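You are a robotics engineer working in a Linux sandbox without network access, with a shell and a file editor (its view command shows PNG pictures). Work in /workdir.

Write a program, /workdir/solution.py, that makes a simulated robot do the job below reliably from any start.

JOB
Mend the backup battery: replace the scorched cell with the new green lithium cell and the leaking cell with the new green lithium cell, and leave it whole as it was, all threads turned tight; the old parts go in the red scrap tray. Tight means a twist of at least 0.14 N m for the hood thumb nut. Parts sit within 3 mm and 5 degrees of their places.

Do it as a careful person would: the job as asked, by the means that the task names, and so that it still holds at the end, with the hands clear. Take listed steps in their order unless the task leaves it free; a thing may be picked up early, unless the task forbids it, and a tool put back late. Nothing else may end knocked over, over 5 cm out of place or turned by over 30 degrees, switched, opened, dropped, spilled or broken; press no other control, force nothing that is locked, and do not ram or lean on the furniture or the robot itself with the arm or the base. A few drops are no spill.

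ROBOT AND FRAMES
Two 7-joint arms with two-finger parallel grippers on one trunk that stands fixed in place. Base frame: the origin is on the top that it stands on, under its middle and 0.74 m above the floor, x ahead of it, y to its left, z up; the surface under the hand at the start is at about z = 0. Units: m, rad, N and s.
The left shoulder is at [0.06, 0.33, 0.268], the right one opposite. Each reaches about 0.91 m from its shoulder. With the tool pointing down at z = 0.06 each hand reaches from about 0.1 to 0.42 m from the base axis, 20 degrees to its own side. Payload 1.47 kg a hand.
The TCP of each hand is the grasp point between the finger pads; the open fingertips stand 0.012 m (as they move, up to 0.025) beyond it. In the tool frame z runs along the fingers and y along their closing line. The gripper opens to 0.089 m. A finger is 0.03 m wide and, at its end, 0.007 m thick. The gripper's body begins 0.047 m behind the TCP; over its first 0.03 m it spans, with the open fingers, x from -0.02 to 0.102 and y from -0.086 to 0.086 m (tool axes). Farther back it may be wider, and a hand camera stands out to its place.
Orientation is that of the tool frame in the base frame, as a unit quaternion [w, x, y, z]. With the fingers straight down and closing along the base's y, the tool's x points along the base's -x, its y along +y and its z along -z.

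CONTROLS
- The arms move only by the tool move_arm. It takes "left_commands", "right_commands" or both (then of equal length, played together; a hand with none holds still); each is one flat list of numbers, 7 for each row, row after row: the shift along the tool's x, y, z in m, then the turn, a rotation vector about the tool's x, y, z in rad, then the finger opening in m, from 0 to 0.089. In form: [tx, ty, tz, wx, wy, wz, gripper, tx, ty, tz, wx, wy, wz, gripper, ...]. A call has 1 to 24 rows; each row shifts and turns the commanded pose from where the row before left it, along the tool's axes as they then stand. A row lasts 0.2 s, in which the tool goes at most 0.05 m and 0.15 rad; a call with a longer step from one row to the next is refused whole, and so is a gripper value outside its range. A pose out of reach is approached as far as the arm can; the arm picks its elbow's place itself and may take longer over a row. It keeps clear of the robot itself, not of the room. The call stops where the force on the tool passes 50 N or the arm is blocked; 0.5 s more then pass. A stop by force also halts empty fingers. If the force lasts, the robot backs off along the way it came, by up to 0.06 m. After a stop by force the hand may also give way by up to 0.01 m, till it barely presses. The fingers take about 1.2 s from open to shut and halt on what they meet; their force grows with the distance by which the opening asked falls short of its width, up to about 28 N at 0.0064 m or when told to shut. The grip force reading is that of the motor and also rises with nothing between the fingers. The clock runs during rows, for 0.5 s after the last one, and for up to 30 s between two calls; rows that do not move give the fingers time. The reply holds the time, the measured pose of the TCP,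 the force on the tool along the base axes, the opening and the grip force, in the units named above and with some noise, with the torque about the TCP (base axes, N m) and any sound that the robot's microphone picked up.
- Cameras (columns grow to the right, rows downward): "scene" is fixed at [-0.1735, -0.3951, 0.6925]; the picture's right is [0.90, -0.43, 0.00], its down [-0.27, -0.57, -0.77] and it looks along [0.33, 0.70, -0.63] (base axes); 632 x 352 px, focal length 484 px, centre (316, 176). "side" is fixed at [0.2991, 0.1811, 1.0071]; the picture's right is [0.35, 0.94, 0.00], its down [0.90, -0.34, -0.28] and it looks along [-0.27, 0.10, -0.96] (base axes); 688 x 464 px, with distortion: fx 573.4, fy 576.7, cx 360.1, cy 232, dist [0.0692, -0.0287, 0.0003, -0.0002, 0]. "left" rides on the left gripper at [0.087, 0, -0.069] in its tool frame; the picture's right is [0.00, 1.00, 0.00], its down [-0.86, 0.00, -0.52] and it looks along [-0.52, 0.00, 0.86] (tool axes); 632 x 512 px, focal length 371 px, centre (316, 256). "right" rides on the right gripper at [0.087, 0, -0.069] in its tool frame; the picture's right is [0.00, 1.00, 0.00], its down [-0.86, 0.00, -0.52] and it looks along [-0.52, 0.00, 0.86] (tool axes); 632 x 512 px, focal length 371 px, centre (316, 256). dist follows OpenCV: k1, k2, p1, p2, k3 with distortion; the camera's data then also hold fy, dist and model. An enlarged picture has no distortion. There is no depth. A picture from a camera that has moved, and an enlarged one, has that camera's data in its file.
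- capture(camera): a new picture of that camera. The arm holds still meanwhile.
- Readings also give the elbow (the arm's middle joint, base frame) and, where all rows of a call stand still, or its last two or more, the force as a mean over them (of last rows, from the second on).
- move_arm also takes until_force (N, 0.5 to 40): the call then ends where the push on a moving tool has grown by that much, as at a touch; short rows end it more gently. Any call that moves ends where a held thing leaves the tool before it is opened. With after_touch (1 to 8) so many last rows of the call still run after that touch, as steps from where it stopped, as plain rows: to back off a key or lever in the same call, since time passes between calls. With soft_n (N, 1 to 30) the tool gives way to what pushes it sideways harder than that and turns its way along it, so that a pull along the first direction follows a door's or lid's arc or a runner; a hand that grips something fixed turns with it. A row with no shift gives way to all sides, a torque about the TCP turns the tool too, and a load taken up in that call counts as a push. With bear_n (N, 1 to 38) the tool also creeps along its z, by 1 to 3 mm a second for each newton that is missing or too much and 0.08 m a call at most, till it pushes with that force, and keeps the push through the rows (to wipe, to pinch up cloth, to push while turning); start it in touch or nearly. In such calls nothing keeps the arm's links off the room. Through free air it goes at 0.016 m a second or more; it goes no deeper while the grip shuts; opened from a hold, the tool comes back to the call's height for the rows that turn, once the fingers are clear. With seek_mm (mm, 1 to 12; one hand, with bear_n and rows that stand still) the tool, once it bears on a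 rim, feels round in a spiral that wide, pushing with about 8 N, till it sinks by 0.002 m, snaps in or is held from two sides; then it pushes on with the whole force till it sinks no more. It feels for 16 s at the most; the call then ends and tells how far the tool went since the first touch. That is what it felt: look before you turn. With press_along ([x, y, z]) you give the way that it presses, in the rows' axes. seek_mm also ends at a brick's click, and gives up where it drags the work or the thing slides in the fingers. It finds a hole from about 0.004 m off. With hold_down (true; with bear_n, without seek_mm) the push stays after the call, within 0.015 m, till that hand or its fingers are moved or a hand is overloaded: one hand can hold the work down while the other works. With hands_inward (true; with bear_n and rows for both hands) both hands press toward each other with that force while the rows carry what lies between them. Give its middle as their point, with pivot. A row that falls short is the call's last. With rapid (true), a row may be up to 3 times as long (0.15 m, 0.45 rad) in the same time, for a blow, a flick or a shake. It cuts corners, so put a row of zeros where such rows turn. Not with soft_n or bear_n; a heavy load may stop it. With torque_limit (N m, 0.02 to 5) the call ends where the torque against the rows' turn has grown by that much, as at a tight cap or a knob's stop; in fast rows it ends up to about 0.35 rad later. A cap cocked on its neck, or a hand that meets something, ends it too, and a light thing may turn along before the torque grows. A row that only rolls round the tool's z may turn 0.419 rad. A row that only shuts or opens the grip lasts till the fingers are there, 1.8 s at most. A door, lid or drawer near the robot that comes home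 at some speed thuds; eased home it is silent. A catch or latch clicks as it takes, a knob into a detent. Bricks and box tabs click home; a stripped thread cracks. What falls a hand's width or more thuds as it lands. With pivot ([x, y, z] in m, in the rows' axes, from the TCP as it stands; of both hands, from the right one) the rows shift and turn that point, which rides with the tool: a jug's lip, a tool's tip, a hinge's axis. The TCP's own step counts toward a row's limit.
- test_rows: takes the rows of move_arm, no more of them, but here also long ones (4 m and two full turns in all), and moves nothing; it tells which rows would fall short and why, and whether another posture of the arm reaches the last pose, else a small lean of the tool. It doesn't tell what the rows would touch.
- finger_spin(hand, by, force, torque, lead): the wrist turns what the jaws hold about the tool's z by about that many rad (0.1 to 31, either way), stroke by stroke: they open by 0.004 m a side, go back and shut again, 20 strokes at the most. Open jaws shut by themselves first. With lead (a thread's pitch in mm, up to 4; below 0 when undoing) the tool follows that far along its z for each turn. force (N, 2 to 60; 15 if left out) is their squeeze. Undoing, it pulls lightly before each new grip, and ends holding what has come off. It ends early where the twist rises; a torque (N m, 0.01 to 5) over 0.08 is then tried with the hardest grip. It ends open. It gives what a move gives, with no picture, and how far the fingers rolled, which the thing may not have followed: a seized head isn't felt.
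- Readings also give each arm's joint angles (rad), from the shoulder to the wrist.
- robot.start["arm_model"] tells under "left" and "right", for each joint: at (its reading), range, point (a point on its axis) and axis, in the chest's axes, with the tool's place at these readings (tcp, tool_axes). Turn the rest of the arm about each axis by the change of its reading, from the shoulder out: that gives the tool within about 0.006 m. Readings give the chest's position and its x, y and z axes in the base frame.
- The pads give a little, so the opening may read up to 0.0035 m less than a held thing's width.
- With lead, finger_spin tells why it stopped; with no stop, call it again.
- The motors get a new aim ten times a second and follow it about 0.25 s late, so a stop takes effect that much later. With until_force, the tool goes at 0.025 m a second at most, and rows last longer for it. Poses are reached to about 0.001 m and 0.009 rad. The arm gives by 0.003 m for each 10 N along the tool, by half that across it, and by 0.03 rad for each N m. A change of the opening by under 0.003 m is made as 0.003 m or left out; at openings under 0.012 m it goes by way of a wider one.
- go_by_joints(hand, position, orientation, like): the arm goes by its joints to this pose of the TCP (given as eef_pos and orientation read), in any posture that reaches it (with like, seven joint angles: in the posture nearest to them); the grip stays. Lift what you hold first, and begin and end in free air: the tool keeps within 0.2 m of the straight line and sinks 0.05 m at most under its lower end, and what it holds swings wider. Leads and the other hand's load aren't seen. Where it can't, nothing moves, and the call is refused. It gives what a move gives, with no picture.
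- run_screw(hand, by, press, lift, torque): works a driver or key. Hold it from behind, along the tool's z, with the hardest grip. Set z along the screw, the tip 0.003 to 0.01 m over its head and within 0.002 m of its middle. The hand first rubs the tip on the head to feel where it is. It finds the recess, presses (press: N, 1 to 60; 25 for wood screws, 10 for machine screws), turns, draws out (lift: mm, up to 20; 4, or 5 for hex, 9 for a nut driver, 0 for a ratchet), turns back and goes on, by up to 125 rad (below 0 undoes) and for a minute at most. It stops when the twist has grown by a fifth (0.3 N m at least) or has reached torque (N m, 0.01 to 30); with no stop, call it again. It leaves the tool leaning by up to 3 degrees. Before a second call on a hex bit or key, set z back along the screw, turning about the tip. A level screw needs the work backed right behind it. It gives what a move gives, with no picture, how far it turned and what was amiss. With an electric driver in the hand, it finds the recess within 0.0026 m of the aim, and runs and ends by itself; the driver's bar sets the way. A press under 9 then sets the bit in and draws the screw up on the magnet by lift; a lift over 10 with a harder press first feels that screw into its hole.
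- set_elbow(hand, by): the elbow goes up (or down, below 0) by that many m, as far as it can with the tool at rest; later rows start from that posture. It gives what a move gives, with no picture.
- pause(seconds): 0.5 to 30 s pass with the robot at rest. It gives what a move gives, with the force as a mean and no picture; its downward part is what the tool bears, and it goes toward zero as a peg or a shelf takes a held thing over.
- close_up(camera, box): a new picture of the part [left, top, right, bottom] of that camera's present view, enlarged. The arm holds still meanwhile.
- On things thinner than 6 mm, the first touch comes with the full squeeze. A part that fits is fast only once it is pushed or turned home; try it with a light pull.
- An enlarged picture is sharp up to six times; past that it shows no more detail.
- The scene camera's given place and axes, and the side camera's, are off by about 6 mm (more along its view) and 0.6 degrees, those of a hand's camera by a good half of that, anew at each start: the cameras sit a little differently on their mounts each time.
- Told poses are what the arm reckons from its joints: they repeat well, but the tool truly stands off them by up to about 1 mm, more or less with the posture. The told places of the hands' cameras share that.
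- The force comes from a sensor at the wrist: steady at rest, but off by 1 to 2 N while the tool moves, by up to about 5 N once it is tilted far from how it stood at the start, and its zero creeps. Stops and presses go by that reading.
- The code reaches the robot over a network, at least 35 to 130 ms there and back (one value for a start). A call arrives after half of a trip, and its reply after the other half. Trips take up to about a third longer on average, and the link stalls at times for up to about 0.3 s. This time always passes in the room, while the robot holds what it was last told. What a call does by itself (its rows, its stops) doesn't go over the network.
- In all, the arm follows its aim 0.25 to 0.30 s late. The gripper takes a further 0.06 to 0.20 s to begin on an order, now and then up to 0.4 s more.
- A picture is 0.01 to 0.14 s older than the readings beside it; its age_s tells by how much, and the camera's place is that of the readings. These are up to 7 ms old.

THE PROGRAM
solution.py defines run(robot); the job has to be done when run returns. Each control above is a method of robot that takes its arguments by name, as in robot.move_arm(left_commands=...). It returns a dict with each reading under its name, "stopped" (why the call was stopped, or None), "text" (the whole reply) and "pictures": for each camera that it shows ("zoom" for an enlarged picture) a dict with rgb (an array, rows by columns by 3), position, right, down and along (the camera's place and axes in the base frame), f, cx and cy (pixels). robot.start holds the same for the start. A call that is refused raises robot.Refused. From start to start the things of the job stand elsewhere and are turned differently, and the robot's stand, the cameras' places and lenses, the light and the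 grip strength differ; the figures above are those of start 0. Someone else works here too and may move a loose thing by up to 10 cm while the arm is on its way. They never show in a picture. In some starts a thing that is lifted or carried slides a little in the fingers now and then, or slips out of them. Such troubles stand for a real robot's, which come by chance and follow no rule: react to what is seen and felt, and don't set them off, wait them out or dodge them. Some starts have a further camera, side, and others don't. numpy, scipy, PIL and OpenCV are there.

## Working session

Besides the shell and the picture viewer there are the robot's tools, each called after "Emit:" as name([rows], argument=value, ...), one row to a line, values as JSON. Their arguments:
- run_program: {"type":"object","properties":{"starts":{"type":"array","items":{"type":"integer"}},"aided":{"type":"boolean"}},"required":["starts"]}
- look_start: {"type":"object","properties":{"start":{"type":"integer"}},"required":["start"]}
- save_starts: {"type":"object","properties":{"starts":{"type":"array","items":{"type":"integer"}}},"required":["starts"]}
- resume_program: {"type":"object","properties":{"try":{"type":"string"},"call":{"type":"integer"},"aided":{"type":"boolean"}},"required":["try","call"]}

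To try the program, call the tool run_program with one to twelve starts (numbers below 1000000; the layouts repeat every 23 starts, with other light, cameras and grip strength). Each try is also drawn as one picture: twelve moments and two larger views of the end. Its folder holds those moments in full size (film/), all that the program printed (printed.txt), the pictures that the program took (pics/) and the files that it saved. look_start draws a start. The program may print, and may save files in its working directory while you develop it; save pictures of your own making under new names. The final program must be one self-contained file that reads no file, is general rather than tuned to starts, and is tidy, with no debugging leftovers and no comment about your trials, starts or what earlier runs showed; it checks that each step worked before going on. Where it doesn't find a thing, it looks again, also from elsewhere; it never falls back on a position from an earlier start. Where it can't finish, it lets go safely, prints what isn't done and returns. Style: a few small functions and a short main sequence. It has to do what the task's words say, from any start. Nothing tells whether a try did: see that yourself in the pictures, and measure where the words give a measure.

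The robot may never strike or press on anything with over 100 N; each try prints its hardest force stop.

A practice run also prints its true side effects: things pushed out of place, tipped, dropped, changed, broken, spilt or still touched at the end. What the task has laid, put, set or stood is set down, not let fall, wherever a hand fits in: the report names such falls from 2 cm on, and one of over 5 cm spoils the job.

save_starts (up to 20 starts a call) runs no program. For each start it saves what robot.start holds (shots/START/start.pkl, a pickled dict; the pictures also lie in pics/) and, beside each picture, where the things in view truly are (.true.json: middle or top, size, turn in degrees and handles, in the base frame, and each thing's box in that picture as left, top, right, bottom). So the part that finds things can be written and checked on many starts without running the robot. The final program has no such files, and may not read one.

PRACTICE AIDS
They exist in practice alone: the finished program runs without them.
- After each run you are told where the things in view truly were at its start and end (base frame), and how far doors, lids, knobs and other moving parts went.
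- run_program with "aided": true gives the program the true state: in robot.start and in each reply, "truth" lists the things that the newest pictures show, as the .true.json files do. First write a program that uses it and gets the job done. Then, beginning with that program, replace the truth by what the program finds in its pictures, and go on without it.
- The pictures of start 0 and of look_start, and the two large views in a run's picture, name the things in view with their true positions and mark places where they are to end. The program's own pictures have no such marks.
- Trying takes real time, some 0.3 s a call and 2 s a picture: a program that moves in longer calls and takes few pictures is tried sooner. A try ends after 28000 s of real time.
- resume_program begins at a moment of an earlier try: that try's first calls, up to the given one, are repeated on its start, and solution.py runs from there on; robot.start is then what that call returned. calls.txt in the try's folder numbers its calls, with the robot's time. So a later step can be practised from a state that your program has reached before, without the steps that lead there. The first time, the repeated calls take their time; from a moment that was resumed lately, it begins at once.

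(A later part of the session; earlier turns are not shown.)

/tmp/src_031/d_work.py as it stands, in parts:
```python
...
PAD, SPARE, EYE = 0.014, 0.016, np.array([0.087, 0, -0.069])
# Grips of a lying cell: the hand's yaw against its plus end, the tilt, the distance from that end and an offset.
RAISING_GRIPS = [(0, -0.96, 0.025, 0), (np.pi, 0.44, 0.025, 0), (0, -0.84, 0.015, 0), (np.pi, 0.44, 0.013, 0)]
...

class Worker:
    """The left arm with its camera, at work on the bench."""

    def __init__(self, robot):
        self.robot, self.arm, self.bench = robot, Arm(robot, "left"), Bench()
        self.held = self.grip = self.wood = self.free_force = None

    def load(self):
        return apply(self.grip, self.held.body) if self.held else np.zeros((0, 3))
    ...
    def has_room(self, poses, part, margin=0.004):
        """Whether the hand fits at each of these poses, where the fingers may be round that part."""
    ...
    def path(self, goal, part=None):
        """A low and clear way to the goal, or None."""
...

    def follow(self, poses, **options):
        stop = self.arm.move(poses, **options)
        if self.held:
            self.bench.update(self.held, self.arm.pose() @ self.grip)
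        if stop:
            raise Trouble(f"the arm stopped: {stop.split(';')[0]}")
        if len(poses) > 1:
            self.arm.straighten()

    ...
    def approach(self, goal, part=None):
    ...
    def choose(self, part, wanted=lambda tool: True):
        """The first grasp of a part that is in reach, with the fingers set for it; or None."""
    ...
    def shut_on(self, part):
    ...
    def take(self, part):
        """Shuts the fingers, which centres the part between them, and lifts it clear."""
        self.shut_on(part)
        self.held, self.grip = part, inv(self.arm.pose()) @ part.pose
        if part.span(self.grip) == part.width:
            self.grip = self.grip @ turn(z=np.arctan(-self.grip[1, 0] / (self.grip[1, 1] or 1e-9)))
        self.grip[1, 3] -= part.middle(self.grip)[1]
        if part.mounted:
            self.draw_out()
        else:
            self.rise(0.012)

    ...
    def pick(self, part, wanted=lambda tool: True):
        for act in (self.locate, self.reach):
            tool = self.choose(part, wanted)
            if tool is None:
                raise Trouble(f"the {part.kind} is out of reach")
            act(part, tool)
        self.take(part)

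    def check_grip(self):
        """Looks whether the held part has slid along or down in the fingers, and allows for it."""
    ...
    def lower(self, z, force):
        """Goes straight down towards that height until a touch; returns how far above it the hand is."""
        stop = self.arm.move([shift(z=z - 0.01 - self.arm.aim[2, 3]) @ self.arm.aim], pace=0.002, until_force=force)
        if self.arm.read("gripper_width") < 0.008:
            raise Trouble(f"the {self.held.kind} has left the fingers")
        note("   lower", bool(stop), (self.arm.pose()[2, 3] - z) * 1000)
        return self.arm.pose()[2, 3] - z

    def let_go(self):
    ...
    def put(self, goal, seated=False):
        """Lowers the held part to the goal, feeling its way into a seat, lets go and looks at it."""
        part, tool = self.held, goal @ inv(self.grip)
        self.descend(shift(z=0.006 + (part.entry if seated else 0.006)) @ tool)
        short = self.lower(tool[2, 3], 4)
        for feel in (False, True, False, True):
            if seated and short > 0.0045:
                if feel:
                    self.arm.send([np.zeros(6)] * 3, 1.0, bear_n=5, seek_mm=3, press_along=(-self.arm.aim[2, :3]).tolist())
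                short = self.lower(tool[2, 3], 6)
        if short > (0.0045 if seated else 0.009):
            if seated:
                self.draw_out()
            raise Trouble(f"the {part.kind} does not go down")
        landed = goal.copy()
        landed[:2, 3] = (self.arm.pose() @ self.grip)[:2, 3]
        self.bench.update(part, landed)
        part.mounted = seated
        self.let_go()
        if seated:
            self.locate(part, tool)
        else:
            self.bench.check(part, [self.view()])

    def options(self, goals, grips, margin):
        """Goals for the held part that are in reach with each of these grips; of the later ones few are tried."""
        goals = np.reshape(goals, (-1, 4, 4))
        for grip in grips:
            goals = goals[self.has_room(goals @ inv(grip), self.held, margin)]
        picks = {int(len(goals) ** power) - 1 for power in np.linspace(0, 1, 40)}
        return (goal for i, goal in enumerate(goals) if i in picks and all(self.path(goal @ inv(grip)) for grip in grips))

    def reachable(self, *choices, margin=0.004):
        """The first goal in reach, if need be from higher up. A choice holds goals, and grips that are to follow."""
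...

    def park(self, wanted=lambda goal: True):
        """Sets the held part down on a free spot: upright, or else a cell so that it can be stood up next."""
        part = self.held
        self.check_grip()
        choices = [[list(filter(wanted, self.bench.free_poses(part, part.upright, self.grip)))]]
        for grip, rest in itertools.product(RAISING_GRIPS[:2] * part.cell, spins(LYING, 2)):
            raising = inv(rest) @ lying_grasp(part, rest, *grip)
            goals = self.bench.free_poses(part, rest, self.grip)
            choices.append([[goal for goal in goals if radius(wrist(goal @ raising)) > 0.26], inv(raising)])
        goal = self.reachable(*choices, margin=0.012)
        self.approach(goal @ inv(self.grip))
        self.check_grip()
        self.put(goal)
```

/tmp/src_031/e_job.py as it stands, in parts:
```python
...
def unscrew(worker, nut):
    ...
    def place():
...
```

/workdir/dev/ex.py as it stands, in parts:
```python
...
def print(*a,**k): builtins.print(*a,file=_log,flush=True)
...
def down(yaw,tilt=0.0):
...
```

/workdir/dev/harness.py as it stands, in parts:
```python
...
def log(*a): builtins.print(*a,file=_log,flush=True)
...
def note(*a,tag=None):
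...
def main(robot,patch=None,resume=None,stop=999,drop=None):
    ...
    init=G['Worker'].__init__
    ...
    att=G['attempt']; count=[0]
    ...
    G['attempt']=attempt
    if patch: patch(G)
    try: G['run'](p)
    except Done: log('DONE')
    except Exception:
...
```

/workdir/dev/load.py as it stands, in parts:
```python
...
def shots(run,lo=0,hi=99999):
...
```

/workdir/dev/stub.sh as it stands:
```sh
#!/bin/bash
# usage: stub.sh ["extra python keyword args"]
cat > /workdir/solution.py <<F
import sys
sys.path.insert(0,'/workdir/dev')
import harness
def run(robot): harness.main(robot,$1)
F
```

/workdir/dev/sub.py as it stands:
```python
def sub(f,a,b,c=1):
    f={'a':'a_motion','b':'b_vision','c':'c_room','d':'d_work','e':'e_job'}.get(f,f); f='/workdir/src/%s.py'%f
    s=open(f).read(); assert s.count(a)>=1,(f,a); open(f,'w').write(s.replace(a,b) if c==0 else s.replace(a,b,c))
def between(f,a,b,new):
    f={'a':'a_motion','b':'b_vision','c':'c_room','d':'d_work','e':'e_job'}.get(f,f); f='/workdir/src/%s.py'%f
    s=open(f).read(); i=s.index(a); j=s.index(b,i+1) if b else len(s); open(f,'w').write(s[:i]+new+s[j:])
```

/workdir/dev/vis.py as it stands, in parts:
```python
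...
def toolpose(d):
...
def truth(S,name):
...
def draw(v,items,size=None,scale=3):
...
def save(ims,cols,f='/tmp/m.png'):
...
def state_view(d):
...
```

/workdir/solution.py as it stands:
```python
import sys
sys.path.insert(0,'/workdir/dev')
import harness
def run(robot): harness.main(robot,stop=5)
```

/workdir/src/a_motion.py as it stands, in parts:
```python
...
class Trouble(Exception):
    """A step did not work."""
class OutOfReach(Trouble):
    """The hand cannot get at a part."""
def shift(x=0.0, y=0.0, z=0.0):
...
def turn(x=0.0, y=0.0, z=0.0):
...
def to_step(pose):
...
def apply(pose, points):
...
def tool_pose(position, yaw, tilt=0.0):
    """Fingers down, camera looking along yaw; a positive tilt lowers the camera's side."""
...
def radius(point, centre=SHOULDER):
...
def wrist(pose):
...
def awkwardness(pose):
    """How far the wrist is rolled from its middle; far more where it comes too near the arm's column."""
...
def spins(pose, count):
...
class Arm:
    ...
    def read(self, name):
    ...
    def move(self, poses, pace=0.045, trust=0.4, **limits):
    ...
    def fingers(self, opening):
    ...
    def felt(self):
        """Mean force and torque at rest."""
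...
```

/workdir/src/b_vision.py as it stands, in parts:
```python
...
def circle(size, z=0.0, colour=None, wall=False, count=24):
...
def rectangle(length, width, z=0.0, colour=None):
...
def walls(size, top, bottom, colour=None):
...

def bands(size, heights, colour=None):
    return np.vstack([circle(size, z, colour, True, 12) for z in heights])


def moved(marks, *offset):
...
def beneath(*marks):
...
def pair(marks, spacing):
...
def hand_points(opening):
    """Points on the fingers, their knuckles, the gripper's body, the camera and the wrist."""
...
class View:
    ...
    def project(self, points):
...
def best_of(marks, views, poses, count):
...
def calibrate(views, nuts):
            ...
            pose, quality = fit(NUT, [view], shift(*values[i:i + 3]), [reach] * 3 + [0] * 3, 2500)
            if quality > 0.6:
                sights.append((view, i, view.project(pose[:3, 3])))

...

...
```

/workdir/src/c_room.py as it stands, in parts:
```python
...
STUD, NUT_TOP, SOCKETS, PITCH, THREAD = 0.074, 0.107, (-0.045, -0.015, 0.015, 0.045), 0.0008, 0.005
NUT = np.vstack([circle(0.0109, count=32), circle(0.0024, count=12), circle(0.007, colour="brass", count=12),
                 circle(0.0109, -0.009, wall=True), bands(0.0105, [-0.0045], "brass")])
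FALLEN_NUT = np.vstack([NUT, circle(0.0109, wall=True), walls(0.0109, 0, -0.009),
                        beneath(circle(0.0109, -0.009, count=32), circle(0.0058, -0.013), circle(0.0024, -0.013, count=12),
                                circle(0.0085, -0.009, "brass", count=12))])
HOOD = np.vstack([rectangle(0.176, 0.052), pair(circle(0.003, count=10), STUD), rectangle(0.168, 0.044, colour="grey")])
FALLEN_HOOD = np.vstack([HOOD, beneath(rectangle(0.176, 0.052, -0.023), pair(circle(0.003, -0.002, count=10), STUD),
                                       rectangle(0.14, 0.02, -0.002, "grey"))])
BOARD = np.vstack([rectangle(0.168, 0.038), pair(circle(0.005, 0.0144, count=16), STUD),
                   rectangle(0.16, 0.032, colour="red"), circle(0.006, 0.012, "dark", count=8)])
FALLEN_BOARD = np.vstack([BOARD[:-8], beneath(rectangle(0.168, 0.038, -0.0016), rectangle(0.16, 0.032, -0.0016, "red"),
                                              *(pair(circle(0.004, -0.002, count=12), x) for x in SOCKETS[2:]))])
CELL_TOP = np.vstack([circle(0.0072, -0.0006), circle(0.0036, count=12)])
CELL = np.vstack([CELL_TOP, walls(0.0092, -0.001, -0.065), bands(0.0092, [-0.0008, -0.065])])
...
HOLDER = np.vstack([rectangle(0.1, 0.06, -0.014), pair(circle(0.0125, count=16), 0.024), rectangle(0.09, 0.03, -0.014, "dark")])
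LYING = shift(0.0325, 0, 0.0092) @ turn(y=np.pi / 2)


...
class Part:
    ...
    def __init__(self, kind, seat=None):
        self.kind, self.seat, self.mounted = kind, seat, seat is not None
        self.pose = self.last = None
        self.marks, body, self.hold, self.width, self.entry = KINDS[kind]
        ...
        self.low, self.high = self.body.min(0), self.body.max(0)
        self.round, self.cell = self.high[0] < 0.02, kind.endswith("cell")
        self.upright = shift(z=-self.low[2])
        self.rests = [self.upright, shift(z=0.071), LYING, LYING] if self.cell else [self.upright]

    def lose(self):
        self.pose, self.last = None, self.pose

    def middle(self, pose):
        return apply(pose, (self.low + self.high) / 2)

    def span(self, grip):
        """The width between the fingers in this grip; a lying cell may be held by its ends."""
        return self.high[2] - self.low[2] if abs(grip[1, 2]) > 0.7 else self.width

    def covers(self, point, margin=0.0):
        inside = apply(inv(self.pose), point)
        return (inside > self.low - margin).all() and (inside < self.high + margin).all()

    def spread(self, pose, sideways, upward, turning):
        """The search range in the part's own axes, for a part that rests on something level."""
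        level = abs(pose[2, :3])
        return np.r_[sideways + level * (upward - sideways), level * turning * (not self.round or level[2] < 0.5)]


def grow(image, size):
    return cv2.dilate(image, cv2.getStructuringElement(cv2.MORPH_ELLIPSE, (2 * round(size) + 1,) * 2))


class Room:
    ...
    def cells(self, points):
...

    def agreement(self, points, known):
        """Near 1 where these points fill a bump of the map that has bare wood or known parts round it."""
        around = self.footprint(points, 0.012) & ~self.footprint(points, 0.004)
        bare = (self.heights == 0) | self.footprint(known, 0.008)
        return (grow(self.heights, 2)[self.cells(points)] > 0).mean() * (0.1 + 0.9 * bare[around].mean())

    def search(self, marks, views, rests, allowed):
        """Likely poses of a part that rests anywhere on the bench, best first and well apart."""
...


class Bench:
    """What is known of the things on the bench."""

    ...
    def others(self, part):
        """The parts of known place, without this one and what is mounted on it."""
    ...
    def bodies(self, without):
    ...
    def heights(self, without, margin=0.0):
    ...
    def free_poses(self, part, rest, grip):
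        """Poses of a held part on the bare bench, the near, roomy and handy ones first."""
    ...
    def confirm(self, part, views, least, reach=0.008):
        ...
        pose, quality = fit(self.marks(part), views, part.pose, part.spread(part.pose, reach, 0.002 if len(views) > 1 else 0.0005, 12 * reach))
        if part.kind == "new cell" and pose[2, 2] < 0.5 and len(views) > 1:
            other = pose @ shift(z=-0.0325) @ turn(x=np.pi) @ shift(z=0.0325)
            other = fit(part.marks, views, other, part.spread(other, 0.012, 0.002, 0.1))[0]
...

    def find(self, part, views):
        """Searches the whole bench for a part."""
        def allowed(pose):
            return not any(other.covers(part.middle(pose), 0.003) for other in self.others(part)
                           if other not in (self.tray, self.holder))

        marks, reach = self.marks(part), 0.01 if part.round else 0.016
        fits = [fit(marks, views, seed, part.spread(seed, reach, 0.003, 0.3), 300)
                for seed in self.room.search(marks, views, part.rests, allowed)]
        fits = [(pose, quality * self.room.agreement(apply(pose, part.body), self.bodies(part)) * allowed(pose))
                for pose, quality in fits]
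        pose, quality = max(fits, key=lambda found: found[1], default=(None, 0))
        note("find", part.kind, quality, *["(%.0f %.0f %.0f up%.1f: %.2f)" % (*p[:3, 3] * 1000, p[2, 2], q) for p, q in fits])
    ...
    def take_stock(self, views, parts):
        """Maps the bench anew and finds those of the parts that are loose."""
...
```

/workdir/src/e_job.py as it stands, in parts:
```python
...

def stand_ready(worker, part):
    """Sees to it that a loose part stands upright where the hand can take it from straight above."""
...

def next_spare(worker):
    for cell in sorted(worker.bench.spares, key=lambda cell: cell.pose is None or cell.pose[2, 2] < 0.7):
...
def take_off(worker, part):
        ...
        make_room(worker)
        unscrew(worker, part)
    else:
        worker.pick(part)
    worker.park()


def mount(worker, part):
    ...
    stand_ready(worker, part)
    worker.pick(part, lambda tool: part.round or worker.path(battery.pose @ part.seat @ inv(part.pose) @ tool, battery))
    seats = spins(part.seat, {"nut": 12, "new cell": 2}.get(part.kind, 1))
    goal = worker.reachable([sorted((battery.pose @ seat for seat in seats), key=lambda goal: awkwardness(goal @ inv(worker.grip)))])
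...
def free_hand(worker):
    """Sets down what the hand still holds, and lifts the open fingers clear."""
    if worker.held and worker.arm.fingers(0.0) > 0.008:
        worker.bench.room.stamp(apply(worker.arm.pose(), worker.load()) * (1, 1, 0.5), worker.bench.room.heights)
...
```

```bash
cd /workdir; cat > /tmp/e2.py <<'EOF'
from sub import *
between('c','NUT = np.vstack(','CELL_TOP =','''NUT = np.vstack([circle(0.0109, count=32), circle(0.0024, count=12), circle(0.007, colour="brass", count=12),
                 bands(0.0109, [0, -0.009], count=24), bands(0.0105, [-0.0045], "brass"), walls(0.0109, 0, -0.009),
                 beneath(circle(0.0109, -0.009, count=32), circle(0.0058, -0.013), circle(0.0024, -0.013, count=12),
                         circle(0.0085, -0.009, "brass", count=12))])
HOOD = np.vstack([rectangle(0.176, 0.052), pair(circle(0.003, count=10), STUD), rectangle(0.168, 0.044, colour="grey"),
                  beneath(rectangle(0.176, 0.052, -0.023), pair(circle(0.003, -0.002, count=10), STUD),
                          rectangle(0.14, 0.02, -0.002, "grey"))])
BOARD = np.vstack([rectangle(0.168, 0.038), pair(circle(0.005, 0.0144, count=16), STUD),
                   rectangle(0.16, 0.032, colour="red"), circle(0.006, 0.012, "dark", count=8),
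                   beneath(rectangle(0.168, 0.038, -0.0016), rectangle(0.16, 0.032, -0.0016, "red"),
                           *(pair(circle(0.004, -0.002, count=12), x) for x in SOCKETS[2:]))])
''')
sub('b','''def bands(size, heights, colour=None):
    return np.vstack([circle(size, z, colour, True, 12) for z in heights])''','''def bands(size, heights, colour=None, count=12):
    return np.vstack([circle(size, z, colour, True, count) for z in heights])''')
sub('b','if quality > 0.6:','if quality > 0.55:')
sub('c','LYING = shift(0.0325, 0, 0.0092) @ turn(y=np.pi / 2)\n','')
sub('c','''        self.upright = shift(z=-self.low[2])
        self.rests = [self.upright, shift(z=0.071), LYING, LYING] if self.cell else [self.upright]
''','''        self.centre, self.upright = (self.low + self.high) / 2, shift(z=-self.low[2])
        self.flipped = shift(z=self.high[2]) @ turn(y=np.pi)
        self.lying = shift(-self.centre[2], 0, self.width / 2) @ turn(y=np.pi / 2)
        self.rests = [self.upright] + {"nut": [self.lying, self.flipped], "hood": [self.flipped], "board": [self.flipped]}.get(
            kind, [shift(z=0.071), self.lying, self.lying] * self.cell)
''')
sub('c','''        self.pose, self.last = None, self.pose
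''','''        self.pose, self.last, self.lost = None, self.pose, True
''')
sub('c','''        self.kind, self.seat, self.mounted = kind, seat, seat is not None
''','''        self.kind, self.seat, self.mounted, self.lost = kind, seat, seat is not None, False
''')
sub('c','return apply(pose, (self.low + self.high) / 2)','return apply(pose, self.centre)')
between('c','    def span(self, grip):','    def covers','''    def span(self, grip):
        """The width between the fingers in this grip: a part may also be held by its ends, or from its underside."""
        size = self.high - self.low
        return size[2] if abs(grip[1, 2]) > 0.7 else size[1] if grip[2, 2] > 0 and not self.round else self.width

    def tool_at(self, pose, grip):
        """The tool's pose with the part held there, raised a little if the hand would touch the bench."""
        tool = pose @ inv(grip)
        lowest = (tool[..., 2, :3] @ hand_points(self.span(grip)).T).min(-1) + tool[..., 2, 3]
        tool[..., 2, 3] += np.clip(0.002 - lowest, 0, 0.017)
        return tool

''')
between('c','    def search(self, marks','class Bench','''    def search(self, part, marks, views, allowed):
        """Likely poses of a part that rests anywhere on the bench, or on something if it was lost; best first."""
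        places = self.GRID[(self.heights > 0) & (self.heights < 0.2) & (radius(self.GRID) < 0.62)]
        poses = np.tile(np.eye(4), (100000 if part.lost else 50000, 1, 1))
        poses[:, :3, :3] = Rotation.from_rotvec(np.outer(rng.uniform(0, 2 * np.pi, len(poses)), UP)).as_matrix()
        poses[:, :2, 3] = rng.choice(places, len(poses)) + rng.uniform(-0.002, 0.002, (len(poses), 2))
        poses[50000:, 2, 3] = rng.uniform(0, self.heights[self.cells(poses[50000:, :3, 3])])
        poses = poses @ rng.choice(part.rests, len(poses))
        colours = marks[marks[:, 10] >= 0]
        poses = poses[best_of(colours[::len(colours) // 24], views, poses, 4000)]
        seeds = []
        for pose in poses[best_of(marks, views, poses, 1000)]:
            if len(seeds) < 10 and allowed(pose) and all(norm(pose[:3, 3] - seed[:3, 3]) > 0.015 for seed in seeds):
                seeds.append(pose)
        return seeds


''')
sub('c','''    def agreement(self, points, known):
''','''    def agreement(self, points, known, least):
''')
sub('c','(0.1 + 0.9 * bare[around].mean())','(least + (1 - least) * bare[around].mean())')
sub('c','''        if part.kind == "new cell" and pose[2, 2] < 0.5 and len(views) > 1:
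''','''        if len(views) > 1 and not part.mounted and (part.lost or part.kind == "nut"):
            pose, quality = part.slanted(views, pose, quality)
        if part.kind == "new cell" and pose[2, 2] < 0.5 and len(views) > 1:
''')
sub('c','''def grow(image, size):''','''    def slanted(self, views, pose, quality):
        """The pose at any slant if that fits clearly better, as for a part that has tumbled; else the level one."""
        slant = 0.5 if self.high[2] - self.low[2] > 0.015 else 2.5
        other, better = fit(moved(self.marks, *-self.centre), views, pose @ shift(*self.centre),
                            (0.008, 0.008, 0.008, slant, slant, 0.1), 4000)
        note("   slanted", quality, better, pose[:3, 2], other[:3, 2], (other[:3, 3] - self.middle(pose)) * 1000)
        return (other @ shift(*-self.centre), better) if better > quality + 0.04 else (pose, quality)


def grow(image, size):''')
sub('c','''(not self.round or level[2] < 0.5)]


    def slanted''','''(not self.round or level[2] < 0.5)]

    def slanted''')
between('c','        def allowed(pose):','        pose, quality = max(fits, key','''        def allowed(pose):
            rivals = [other for other in self.others(part) if other.round or (other is not self.holder and not part.lost)]
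            return not any(other.covers(part.middle(pose), 0.003) for other in rivals)

        marks, reach, known = self.marks(part), 0.01 if part.round else 0.016, self.bodies(part)
        fits = [fit(marks, views, seed, part.spread(seed, reach, 0.003, 0.3), 300)
                for seed in self.room.search(part, marks, views, allowed)]
        fits = [(pose, quality * self.room.agreement(apply(pose, part.body), known, 0.1 + 0.3 * part.lost) * allowed(pose))
                for pose, quality in fits]
''')
EOF
PYTHONPATH=dev python3 /tmp/e2.py; cat dev/fake.py; grep -n "LYING" src/*.py | cut -c1-80
```

```text
from ik import *
class FakeArm:
    def __init__(s): s.q=np.array([-0.56,-0.8,0,2.3,0,1.6,-0.56]); s.aim=fk(s.q)[0]; s.opening=0.034; s.tests=0
    def fingers(s,o): s.opening=o
    def unfold(s): print('     unfold'); s.q=np.array([-0.56,-0.8,0,2.3,0,1.6,-0.56]); s.aim=fk(s.q)[0]
    def read(s,n): return s.opening
    def reaches(s,poses): s.tests+=1; return track(s.q,poses)[1]
    def go(s,poses): s.q,ok=track(s.q,poses); s.aim=poses[-1]; return ok
def fake(b):
    w=Worker.__new__(Worker); w.arm=FakeArm(); w.bench=b; w.held=w.grip=None; return w
def desc(T): return 'p(%.3f %.3f %.3f) r%.2f tilt %.0f w%.2f'%(*T[:3,3],radius(T[:3,3]),np.degrees(np.arcsin(-T[2,0])),radius(wrist(T)))
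def raise_cell(w,c):
    for k in range(3):
        if c.pose[2,2]>0.9 and w.choose(c,lambda t:t[2,2]<-0.999) is not None: return True
        tool=w.choose(c)
        if tool is None: print('     no grasp'); return False
        w.arm.go(w.path(tool,c)); print('     grasp',desc(tool),w.arm.q.round(1)); w.held=c; w.grip=inv(tool)@c.pose; w.arm.go([shift(z=0.012)@tool])
        w.check_grip=lambda:0; w.approach=lambda g:0
        def put(goal):
            t=goal@inv(w.grip); w.arm.go(w.path(t)); print('     put  ',desc(t),'up' if goal[2,2]>0.9 else 'lying',w.arm.q.round(1)); c.pose=goal; w.held=None; w.arm.go([shift(z=0.04)@t])
        w.put=put; t0=time.process_time()
        try: w.park()
        except Trouble as e: print('    ',e); w.held=None; return False
        finally: print('      %.1fs'%(time.process_time()-t0),w.arm.tests)
import time
src/d_work.py:275:        for grip, rest in itertools.product(RAISING_GRIPS[:2] 
```

```bash
cd /workdir; cat > /tmp/e3.py <<'EOF'
from sub import *
sub('c','''            rivals = [other for other in self.others(part) if other.round or (other is not self.holder and not part.lost)]
            return not any(other.covers(part.middle(pose), 0.003) for other in rivals)
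''','''            return not any(other.covers(part.middle(pose), 0.003) for other in self.others(part)
                           if other.round or not (other is self.holder or (part.lost and part.entry)))
''')
between('d','# Grips of a lying cell','class Worker','''# Grips of a lying cell or nut: the hand's yaw against its top end, the tilt, the distance from that end and an offset.
RAISING_GRIPS = {"cell": [(0, -0.96, 0.025, 0), (np.pi, 0.44, 0.025, 0), (0, -0.84, 0.015, 0), (np.pi, 0.44, 0.013, 0)],
                 "nut": [(0, -0.96, 0.0045, 0), (np.pi, 0.44, 0.0045, -0.008)]}


def lying_grasp(part, pose, yaw, tilt, along, offset):
    tool = tool_pose(apply(pose, np.array([0, 0, -along])), np.arctan2(pose[1, 2], pose[0, 2]) + yaw, tilt)
    return part.tool_at(pose, inv(tool @ shift(offset, 0, -PAD)) @ pose)


def lying_grasps(part, pose):
    """Grasps from which a round part can be stood up; then those that only bring it to a better place."""
    def strain(tool):
        off_middle, too_near = radius(tool[:3, 3], part.middle(pose)[:2]), max(0, 0.22 - radius(wrist(tool)))
        return tool[2, 2] + 5 * (off_middle + too_near) + 0.03 * awkwardness(tool)

    alongs = np.arange(0.002, 0.065, 0.0075) if part.cell else [0.0045]
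    sides = itertools.product((0, np.pi), (0, 0.13, -0.13, 0.28, -0.28, 0.44, -0.5), alongs, [0] if part.cell else (0, 0.008, -0.008))
    ends = itertools.product((np.pi / 2, -np.pi / 2), (0, 0.14, -0.14, 0.28, -0.28), [-part.centre[2]], (0, 0.01, -0.01))
    raising, sides, ends = ([lying_grasp(part, pose, *grip) for grip in grips] for grips in (RAISING_GRIPS[part.shape], sides, ends))
    return raising + sorted(sides, key=strain) + sorted(ends, key=strain)


def grasps(part, pose):
    """Tool poses that hold the part at that pose, the plainest first."""
    if part.round and abs(pose[2, 2]) < 0.97:
        return lying_grasps(part, pose)
    edge = 0.006 if part.round else 0.02 * (part.kind == "battery")
    ways, top = [(0, 0), (0, edge), (0, -edge), (0.26, 0), (0.52, 0), (0.52, edge), (-0.52, -edge)], shift(z=part.hold)
    if pose[2, 2] < 0:
        ways, top = [(-0.96, 0), (0.44, -0.008)] * part.round + ways, shift(z=max(part.low[2], -0.012)) @ turn(x=np.pi)
    frames = spins(pose @ top, 12 if part.round and not (part.cell and part.mounted) else 2)
    return [part.tool_at(pose, inv(tool) @ pose) for tilt, along in ways
            for tool in sorted((frame @ tool_pose((0, 0, 0), 0, tilt) @ shift(along, 0, -PAD) for frame in frames), key=awkwardness)]


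''')
sub('c','''        self.round, self.cell = self.high[0] < 0.02, kind.endswith("cell")
''','''        self.shape = kind.split()[-1]
        self.round, self.cell = self.shape in ("nut", "cell"), self.shape == "cell"
''')
sub('c','''        self.rests = [self.upright] + {"nut": [self.lying, self.flipped], "hood": [self.flipped], "board": [self.flipped]}.get(
            kind, [shift(z=0.071), self.lying, self.lying] * self.cell)
''','''        self.rests = [self.upright] + {"cell": [shift(z=0.071), self.lying, self.lying], "nut": [self.lying, self.flipped],
                                       "hood": [self.flipped], "board": [self.flipped]}.get(self.shape, [])
''')
sub('d','''        if stop:
            raise Trouble(f"the arm stopped: {stop.split(';')[0]}")
''','''            self.check_hold()
        if stop:
            raise Trouble(f"the arm stopped: {stop.split(';')[0]}")
''')
sub('d','''    def follow(self, poses, **options):''','''    def check_hold(self):
        if self.arm.read("gripper_width") < 0.006:
            raise Trouble(f"the {self.held.kind} has left the fingers")

    def follow(self, poses, **options):''')
sub('d','''        if self.arm.read("gripper_width") < 0.008:
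            raise Trouble(f"the {self.held.kind} has left the fingers")
        note(''','''        self.check_hold()
        note(''')
sub('e','worker.arm.fingers(0.0) > 0.008','worker.arm.fingers(0.0) > 0.006')
sub('d','raise Trouble(f"the {part.kind} is out of reach")','raise OutOfReach(f"the {part.kind} is out of reach")')
sub('d','''        if part.span(self.grip) == part.width:
''','''        if abs(self.grip[1, 2]) < 0.7:
''')
sub('d','part, tool = self.held, goal @ inv(self.grip)','part, tool = self.held, self.held.tool_at(goal, self.grip)')
sub('d','if short > (0.0045 if seated else 0.009):','if short > (0.0045 if seated else 0.02 if part.lost else 0.009):')
sub('d','goals = goals[self.has_room(goals @ inv(grip), self.held, margin)]','goals = goals[self.has_room(self.held.tool_at(goals, grip), self.held, margin)]')
sub('d','''        return (goal for i, goal in enumerate(goals) if i in picks and all(self.path(goal @ inv(grip)) for grip in grips))''',
'''        return (goal for i, goal in enumerate(goals)
                if i in picks and all(self.path(self.held.tool_at(goal, grip)) for grip in grips))''')
between('d','    def park(self',None,'''    def park(self, wanted=lambda goal: True):
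        """Sets the held part down on a free spot: upright, or else so that it can be turned further next."""
        part = self.held
        self.check_grip()
        choices = [[list(filter(wanted, self.bench.free_poses(part, part.upright, self.grip)))]]
        for rest in [part.lying] * part.round + [part.flipped] * (not part.cell):
            for rest, way in itertools.product(spins(rest, 2), RAISING_GRIPS.get(part.shape, [])[:2] or [None]):
                later = inv(lying_grasp(part, rest, *way)) @ rest if way else self.grip
                goals = self.bench.free_poses(part, rest, self.grip)
                choices.append([[goal for goal in goals if radius(wrist(goal @ inv(later))) > 0.26], later])
        goal = self.reachable(*choices, margin=0.012)
        self.approach(part.tool_at(goal, self.grip))
        self.check_grip()
        self.put(goal)
''')
between('e','def stand_ready','def next_spare','''def from_above(part, tool):
    return tool[2, 2] < -0.999 and part.pose[2, 2] > 0.999


def stand_ready(worker, part):
    """Sees to it that a loose part stands upright where the hand can take it from straight above."""
    for _ in range(7):
        if part.mounted or worker.choose(part, lambda tool: from_above(part, tool)) is not None:
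            return
        worker.pick(part)
        worker.park()
    raise Trouble(f"the {part.kind} cannot be stood up")


def stand_up_early(worker, cell):
    with contextlib.suppress(OutOfReach):
        stand_ready(worker, cell)


''')
sub('e','''    worker.pick(part, lambda tool: part.round or worker.path(battery.pose @ part.seat @ inv(part.pose) @ tool, battery))
''','''    worker.pick(part, lambda tool: part.mounted + from_above(part, tool)
                and (part.round or worker.path(battery.pose @ part.seat @ inv(part.pose) @ tool, battery)))
''')
EOF
PYTHONPATH=dev python3 /tmp/e3.py; grep -n "def take" -A 14 src/d_work.py | head -16
```

```text
174:    def take(self, part):
175-        """Shuts the fingers, which centres the part between them, and lifts it clear."""
176-        self.shut_on(part)
177-        self.held, self.grip = part, inv(self.arm.pose()) @ part.pose
178-        if abs(self.grip[1, 2]) < 0.7:
179-            self.grip = self.grip @ turn(z=np.arctan(-self.grip[1, 0] / (self.grip[1, 1] or 1e-9)))
180-        self.grip[1, 3] -= part.middle(self.grip)[1]
181-        if part.mounted:
182-            self.draw_out()
183-        else:
184-            self.rise(0.012)
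185-
186-    def draw_out(self):
187-        """Lifts the held part off the battery, unless it proves to be fast there."""
188-        part, low = self.held, self.arm.aim
```

```bash
cd /workdir; cat > /tmp/e4.py <<'EOF'
from sub import *
between('e','def from_above','def stand_up_early','''def turn_over(worker):
    """Lets the right hand roll the held hood or board right side up, and takes it back by its top."""
    part, right = worker.held, Arm(worker.robot, "right")
    goal = max(spins(shift(0.3, 0.27, 0.33) @ turn(z=np.pi / 2) @ part.flipped, 2), key=lambda goal: (goal @ inv(worker.grip))[1, 0])
    worker.approach(goal @ inv(worker.grip))
    worker.follow([goal @ inv(worker.grip)])
    worker.check_grip()
    part.pose = worker.arm.pose() @ worker.grip
    end, rest = tool_pose(apply(part.pose, np.array([0, 0, -0.008])) - (0, part.high[0], 0), -np.pi / 2, -np.pi / 2), right.aim
    before = end @ shift(z=-0.06)
    try:
        if right.move([before, end], until_force=10) or right.fingers(0.0) < 0.03:
            raise Trouble(f"the right hand missed the {part.kind}")
        worker.let_go()
        right.move([end @ turn(z=-3.14 * np.sign(right.read("joint angles")[6]))])
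        part.pose = right.pose() @ inv(end) @ part.pose
        worker.follow([max(grasps(part, part.pose)[:2], key=lambda tool: tool[1, 0])], until_force=5)
        worker.shut_on(part)
    finally:
        right.fingers(WIDE)
        right.move([right.aim @ shift(z=-0.06), before @ turn(z=to_step(inv(end) @ right.aim)[5] / 2), before, rest])
    worker.take(part)


def set_aside(worker, part):
    worker.pick(part)
    if not part.round and worker.grip[2, 2] > 0:
        turn_over(worker)
    worker.park()


def stand_ready(worker, part):
    """Sees to it that a loose part stands upright where the hand can take it from straight above."""
    for _ in range(7):
        if part.mounted or worker.choose(part, lambda tool: tool[2, 2] < -0.999 and part.pose[2, 2] > 0.999) is not None:
            return
        set_aside(worker, part)
    raise Trouble(f"the {part.kind} cannot be stood up")


''')
sub('e','''        unscrew(worker, part)
    else:
        worker.pick(part)
    worker.park()
''','''        unscrew(worker, part)
        worker.park()
    else:
        set_aside(worker, part)
''')
sub('e','''    worker.pick(part, lambda tool: part.mounted + from_above(part, tool)
''','''    worker.pick(part, lambda tool: part.pose[2, 2] > 0.999
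''')
EOF
PYTHONPATH=dev python3 /tmp/e4.py
python3 - <<'EOF'
s=open('/workdir/dev/harness.py').read()
s=s.replace("    if patch: patch(G)\n","""    if patch: patch(G)
    if drop: inject(G,list(drop.get(int(os.getcwd().split('start')[-1].split('/')[0]),[])) if isinstance(drop,dict) else list(drop))
""")
s+='''
def inject(G,plan):
    """plan: (kind, mode, value): at the next park of that kind, drop it with a tilt, or lay it upside down."""
    park=G['Worker'].park; shift,turn=G['shift'],G['turn']
    def hooked(w,*a):
        if plan and w.held.kind==plan[0][0]:
            kind,mode,val=plan.pop(0); part=w.held; note('INJECT',kind,mode,val)
            if mode=='flip':
                f=part.flipped; part.flipped=part.upright
                try: G['turn_over'](w)
                finally: part.flipped=f
                park(w); part.lose(); raise G['Trouble']('injected flip')
            goal=w.reachable([w.bench.free_poses(part,part.upright,w.grip)],margin=0.012)@G['inv'](w.grip)
            tilt,height,dx,dy=val
            w.approach(goal); w.follow([shift(dx,dy,height+0.08)@goal,shift(dx,dy,height)@goal@turn(y=tilt)])
            w.arm.fingers(0.06); w.arm.felt(); w.arm.fingers(0.0); w.check_hold()
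        return park(w,*a)
    G['Worker'].park=hooked
'''
open('/workdir/dev/harness.py','w').write(s)
EOF
grep -n "cwd\|getcwd" dev/harness.py | cut -c1-80; cat > /tmp/t1.py <<'EOF'
import sys; sys.path.insert(0,'/workdir/dev')
from fake import *
for run,lo,hi,name in (('030_start5',215,480,'nut'),('030_start17',894,935,'board')):
    S=shots(run,lo,hi); tag=S[0]['tag']; S=[d for d in S if toolpose(d)[2,3]>0.3][:10]; vs=[state_view(x)[0] for x in S]; v,b=state_view(S[-1])
    for p in b.parts:
        if p.pose is None: p.lost=True; print('missing',p.kind)
    t=time.time(); b.take_stock(vs,[p for p in b.parts if p.pose is None]); print(len(S),time.time()-t)
    print([ (t['name'],t['centre']) for t in truth(S,name)])
EOF
cd dev; python3 /tmp/t1.py 2>&1 | cut -c1-330
```

```text
67:    if drop: inject(G,list(drop.get(int(os.getcwd().split('start')[-1].split(
missing nut
in seat? nut 0.0746 [-4.17 -5.78 -6.  ]
find nut 0.5131 (189 4 16 up1.0: 0.51) (187 5 3 up-1.0: 0.49) (190 5 24 up1.0: 0.38) (137 142 111 up0.0: 0.38) (181 6 10 up0.0: 0.46) (137 143 86 up-1.0: 0.00) (139 141 98 up1.0: 0.00) (187 5 2 up-1.0: 0.48) (183 0 -3 up-1.0: 0.37) (155 144 122 up0.0: 0.25)
   slanted 0.5287 0.6407 [0. 0. 1.] [ 0.6077 -0.0075  0.7941] [-5.65  0.06 -1.47]
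confirm nut 0.6407 [-1.7  -0.01 -2.81] [0.1874 0.0044 0.0131] -143.89
10 30.05116033554077
[('hood thumb nut', [0.14, 0.141, 0.1]), ('hood thumb nut', [0.187, 0.004, 0.012])]
missing board
in seat? board 0.0786 [-5.7   4.74  1.56]
find board 0.4433 (284 550 16 up1.0: 0.44) (170 -56 6 up1.0: 0.28) (280 559 6 up1.0: 0.26) (284 550 16 up1.0: 0.44) (165 -51 11 up1.0: 0.28) (169 -21 16 up-1.0: 0.26) (104 2 18 up-1.0: 0.26) (106 -56 5 up1.0: 0.23) (108 -83 6 up1.0: 0.26) (171 -57 27 up1.0: 0.27)
   slanted 0.554 0.5541 [0. 0. 1.] [-5.e-04  5.e-03  1.e+00] [ 0.0147  0.0371 -0.025 ]
confirm board 0.554 [ 0.0186  0.0609 -0.0597] [0.2843 0.5496 0.0156] 31.95
10 57.718642473220825
[('red contact board', [0.286, 0.55, 0.008])]
```

```bash
cd /workdir/dev; cat > /tmp/t2.py <<'EOF'
import sys; sys.path.insert(0,'/workdir/dev')
from fake import *
S=shots('030_start17',894,1000); P=shift(0.2843,0.5496,0.0144)@turn(z=np.radians(32))@turn(y=np.pi)
vs=[state_view(x)[0] for x in S]; vs=[v for v in vs if (abs(v.project(P[:3,3])-(316,230))<(250,200)).all()]; vs.sort(key=lambda v:norm(v.told[:3,3]-P[:3,3])); vs=vs[:2]+vs[-2:]
p,q=fit(BOARD,vs,P,(0.004,0.004,0.003,0.05,0.05,0.05),2000); print(p[:3,3],p[:3,2],q)
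save([draw(v,[(BOARD,p)],(640,400),2) for v in vs],2)
EOF
python3 /tmp/t2.py
```

```text
[0.28424053 0.54955124 0.01441966] [ 5.61514540e-04 -5.79068256e-03 -9.99983076e-01] 0.6823021158875969
```

View /tmp/m.png

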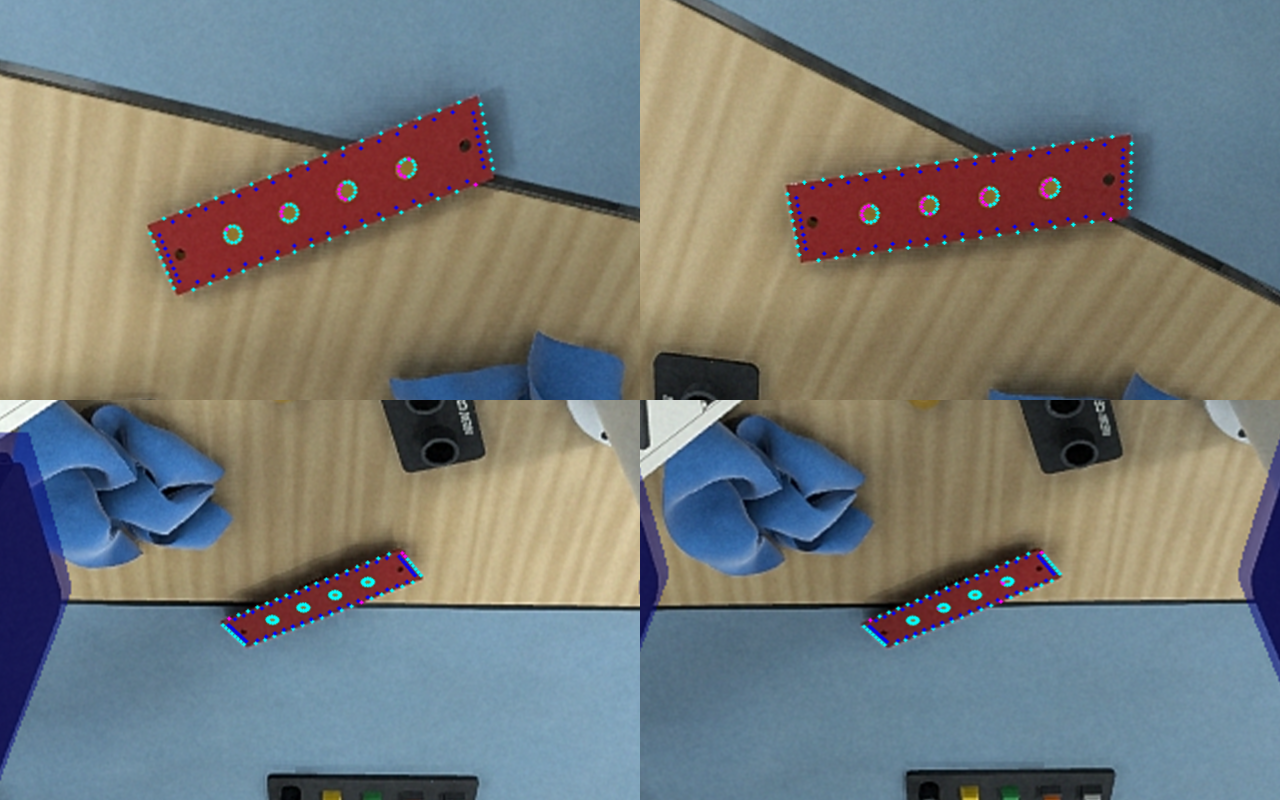

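```bash
cd /workdir; cat > /tmp/e5.py <<'EOF'
from sub import *
between('c','    def slanted(self','def grow','''    def tumbled(self, views, pose, quality):
        """A part that fell may lie at a slant or the other way up; takes such a pose where it fits clearly better."""
        marks, pose, slant = moved(self.marks, *-self.centre), pose @ shift(*self.centre), 1.6 if self.shape == "nut" else 0.5
        for flip in (0,) if self.cell else (0, np.pi):
            level = fit(marks, views, pose @ turn(x=flip), self.spread(pose, 0.006, 0.014, 0.1))
            for other, better in (level, fit(marks, views, level[0], (0.006, 0.006, 0.006, slant, slant, 0.1), 3000)):
                note("   tumbled?", quality, better, other[:3, 2], (other - pose)[:3, 3] * 1000)
                if better > quality + 0.04:
                    pose, quality = other, better
        return pose @ shift(*-self.centre), quality


''')
sub('c','part.slanted(','part.tumbled(')
EOF
PYTHONPATH=dev python3 /tmp/e5.py; cd dev; python3 /tmp/t1.py 2>&1 | cut -c1-150
```

```text
missing nut
in seat? nut 0.0746 [-4.17 -5.78 -6.  ]
find nut 0.5131 (189 4 16 up1.0: 0.51) (187 5 3 up-1.0: 0.49) (190 5 24 up1.0: 0.38) (137 142 111 up0.0: 0.38) (181 6 10 up0.0: 0.46) (137 143 86 up-1
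   tumbled? 0.5287 0.5287 [0. 0. 1.] [0. 0. 0.]
   tumbled? 0.5287 0.6416 [ 0.6081 -0.      0.7939] [-5.5   0.01 -1.57]
   tumbled? 0.6416 0.6291 [-0.6081  0.     -0.7939] [ 2.52 -0.05  3.28]
   tumbled? 0.6416 0.6292 [-0.6082  0.0008 -0.7937] [ 2.51 -0.05  3.27]
confirm nut 0.6416 [-1.55 -0.02 -2.91] [0.1876 0.0044 0.013 ] -151.34
10 36.32786583900452
[('hood thumb nut', [0.14, 0.141, 0.1]), ('hood thumb nut', [0.187, 0.004, 0.012])]
missing board
in seat? board 0.0777 [-6.09 -5.91  1.91]
find board 0.4953 (284 550 14 up-1.0: 0.50) (309 565 14 up-1.0: 0.33) (335 581 14 up-1.0: 0.24) (280 560 6 up1.0: 0.26) (170 -56 5 up1.0: 0.28) (259 5
   tumbled? 0.6194 0.6194 [-0. -0. -1.] [0.001  0.0087 0.0086]
   tumbled? 0.6194 0.6196 [-8.0e-04 -2.1e-03 -1.0e+00] [-0.0189 -0.0074  0.0061]
   tumbled? 0.6194 0.5539 [0. 0. 1.] [-0.05 -0.07 13.54]
   tumbled? 0.6194 0.5541 [-0.0028  0.0046  1.    ] [-0.08 -0.03 13.52]
confirm board 0.6194 [-0.0023  0.0781 -0.1108] [0.2843 0.5496 0.0142] -148.09
10 35.319745779037476
[('red contact board', [0.286, 0.55, 0.008])]
```

```bash
cd /workdir; cat > /tmp/e6.py <<'EOF'
from sub import *
sub('c','''            for other, better in (level, fit(marks, views, level[0], (0.006, 0.006, 0.006, slant, slant, 0.1), 3000)):
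                note("   tumbled?", quality, better, other[:3, 2], (other - pose)[:3, 3] * 1000)
                if better > quality + 0.04:
''','''            slanted = fit(marks, views, level[0], (0.006, 0.006, 0.006, slant, slant, 0.1), 3000)
            note("   tumbled?", quality, level[1], slanted[1], slanted[0][:3, 2], (slanted[0] - pose)[:3, 3] * 1000)
            for (other, better), gain in ((level, 0.01), (slanted, 0.04)):
                if better > quality + gain:
''')
sub('e','''        set_aside(worker, part)


def mount''','''        set_aside(worker, part)
    stand_ready(worker, part)


def mount''')
EOF
PYTHONPATH=dev python3 /tmp/e6.py
python3 - <<'EOF'
s=open('/workdir/dev/harness.py').read()
s=s.replace("int(os.getcwd().split('start')[-1].split('/')[0])","which(robot)")
s+='''
def which(robot):
    import re
    m=re.search(r'start(\\d+)',os.getcwd()); log('cwd',os.getcwd())
    return int(m.group(1)) if m else -1
'''
open('/workdir/dev/harness.py','w').write(s)
EOF
dev/stub.sh "stop=9,drop={26:[('nut','drop',(-1.0,0.03,0,0)),('hood','flip',0)],35:[('nut','drop',(-1.9,0.16,0,0)),('board','flip',0)],36:[('nut','drop',(0.4,0.12,0,0)),('hood','drop',(0.6,0.1,0,0)),('board','drop',(-0.6,0.1,0,0))],-1:[('nut','drop',(-1.0,0.03,0,0)),('hood','flip',0),('board','flip',0)]}"
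```

```text
(no output)
```

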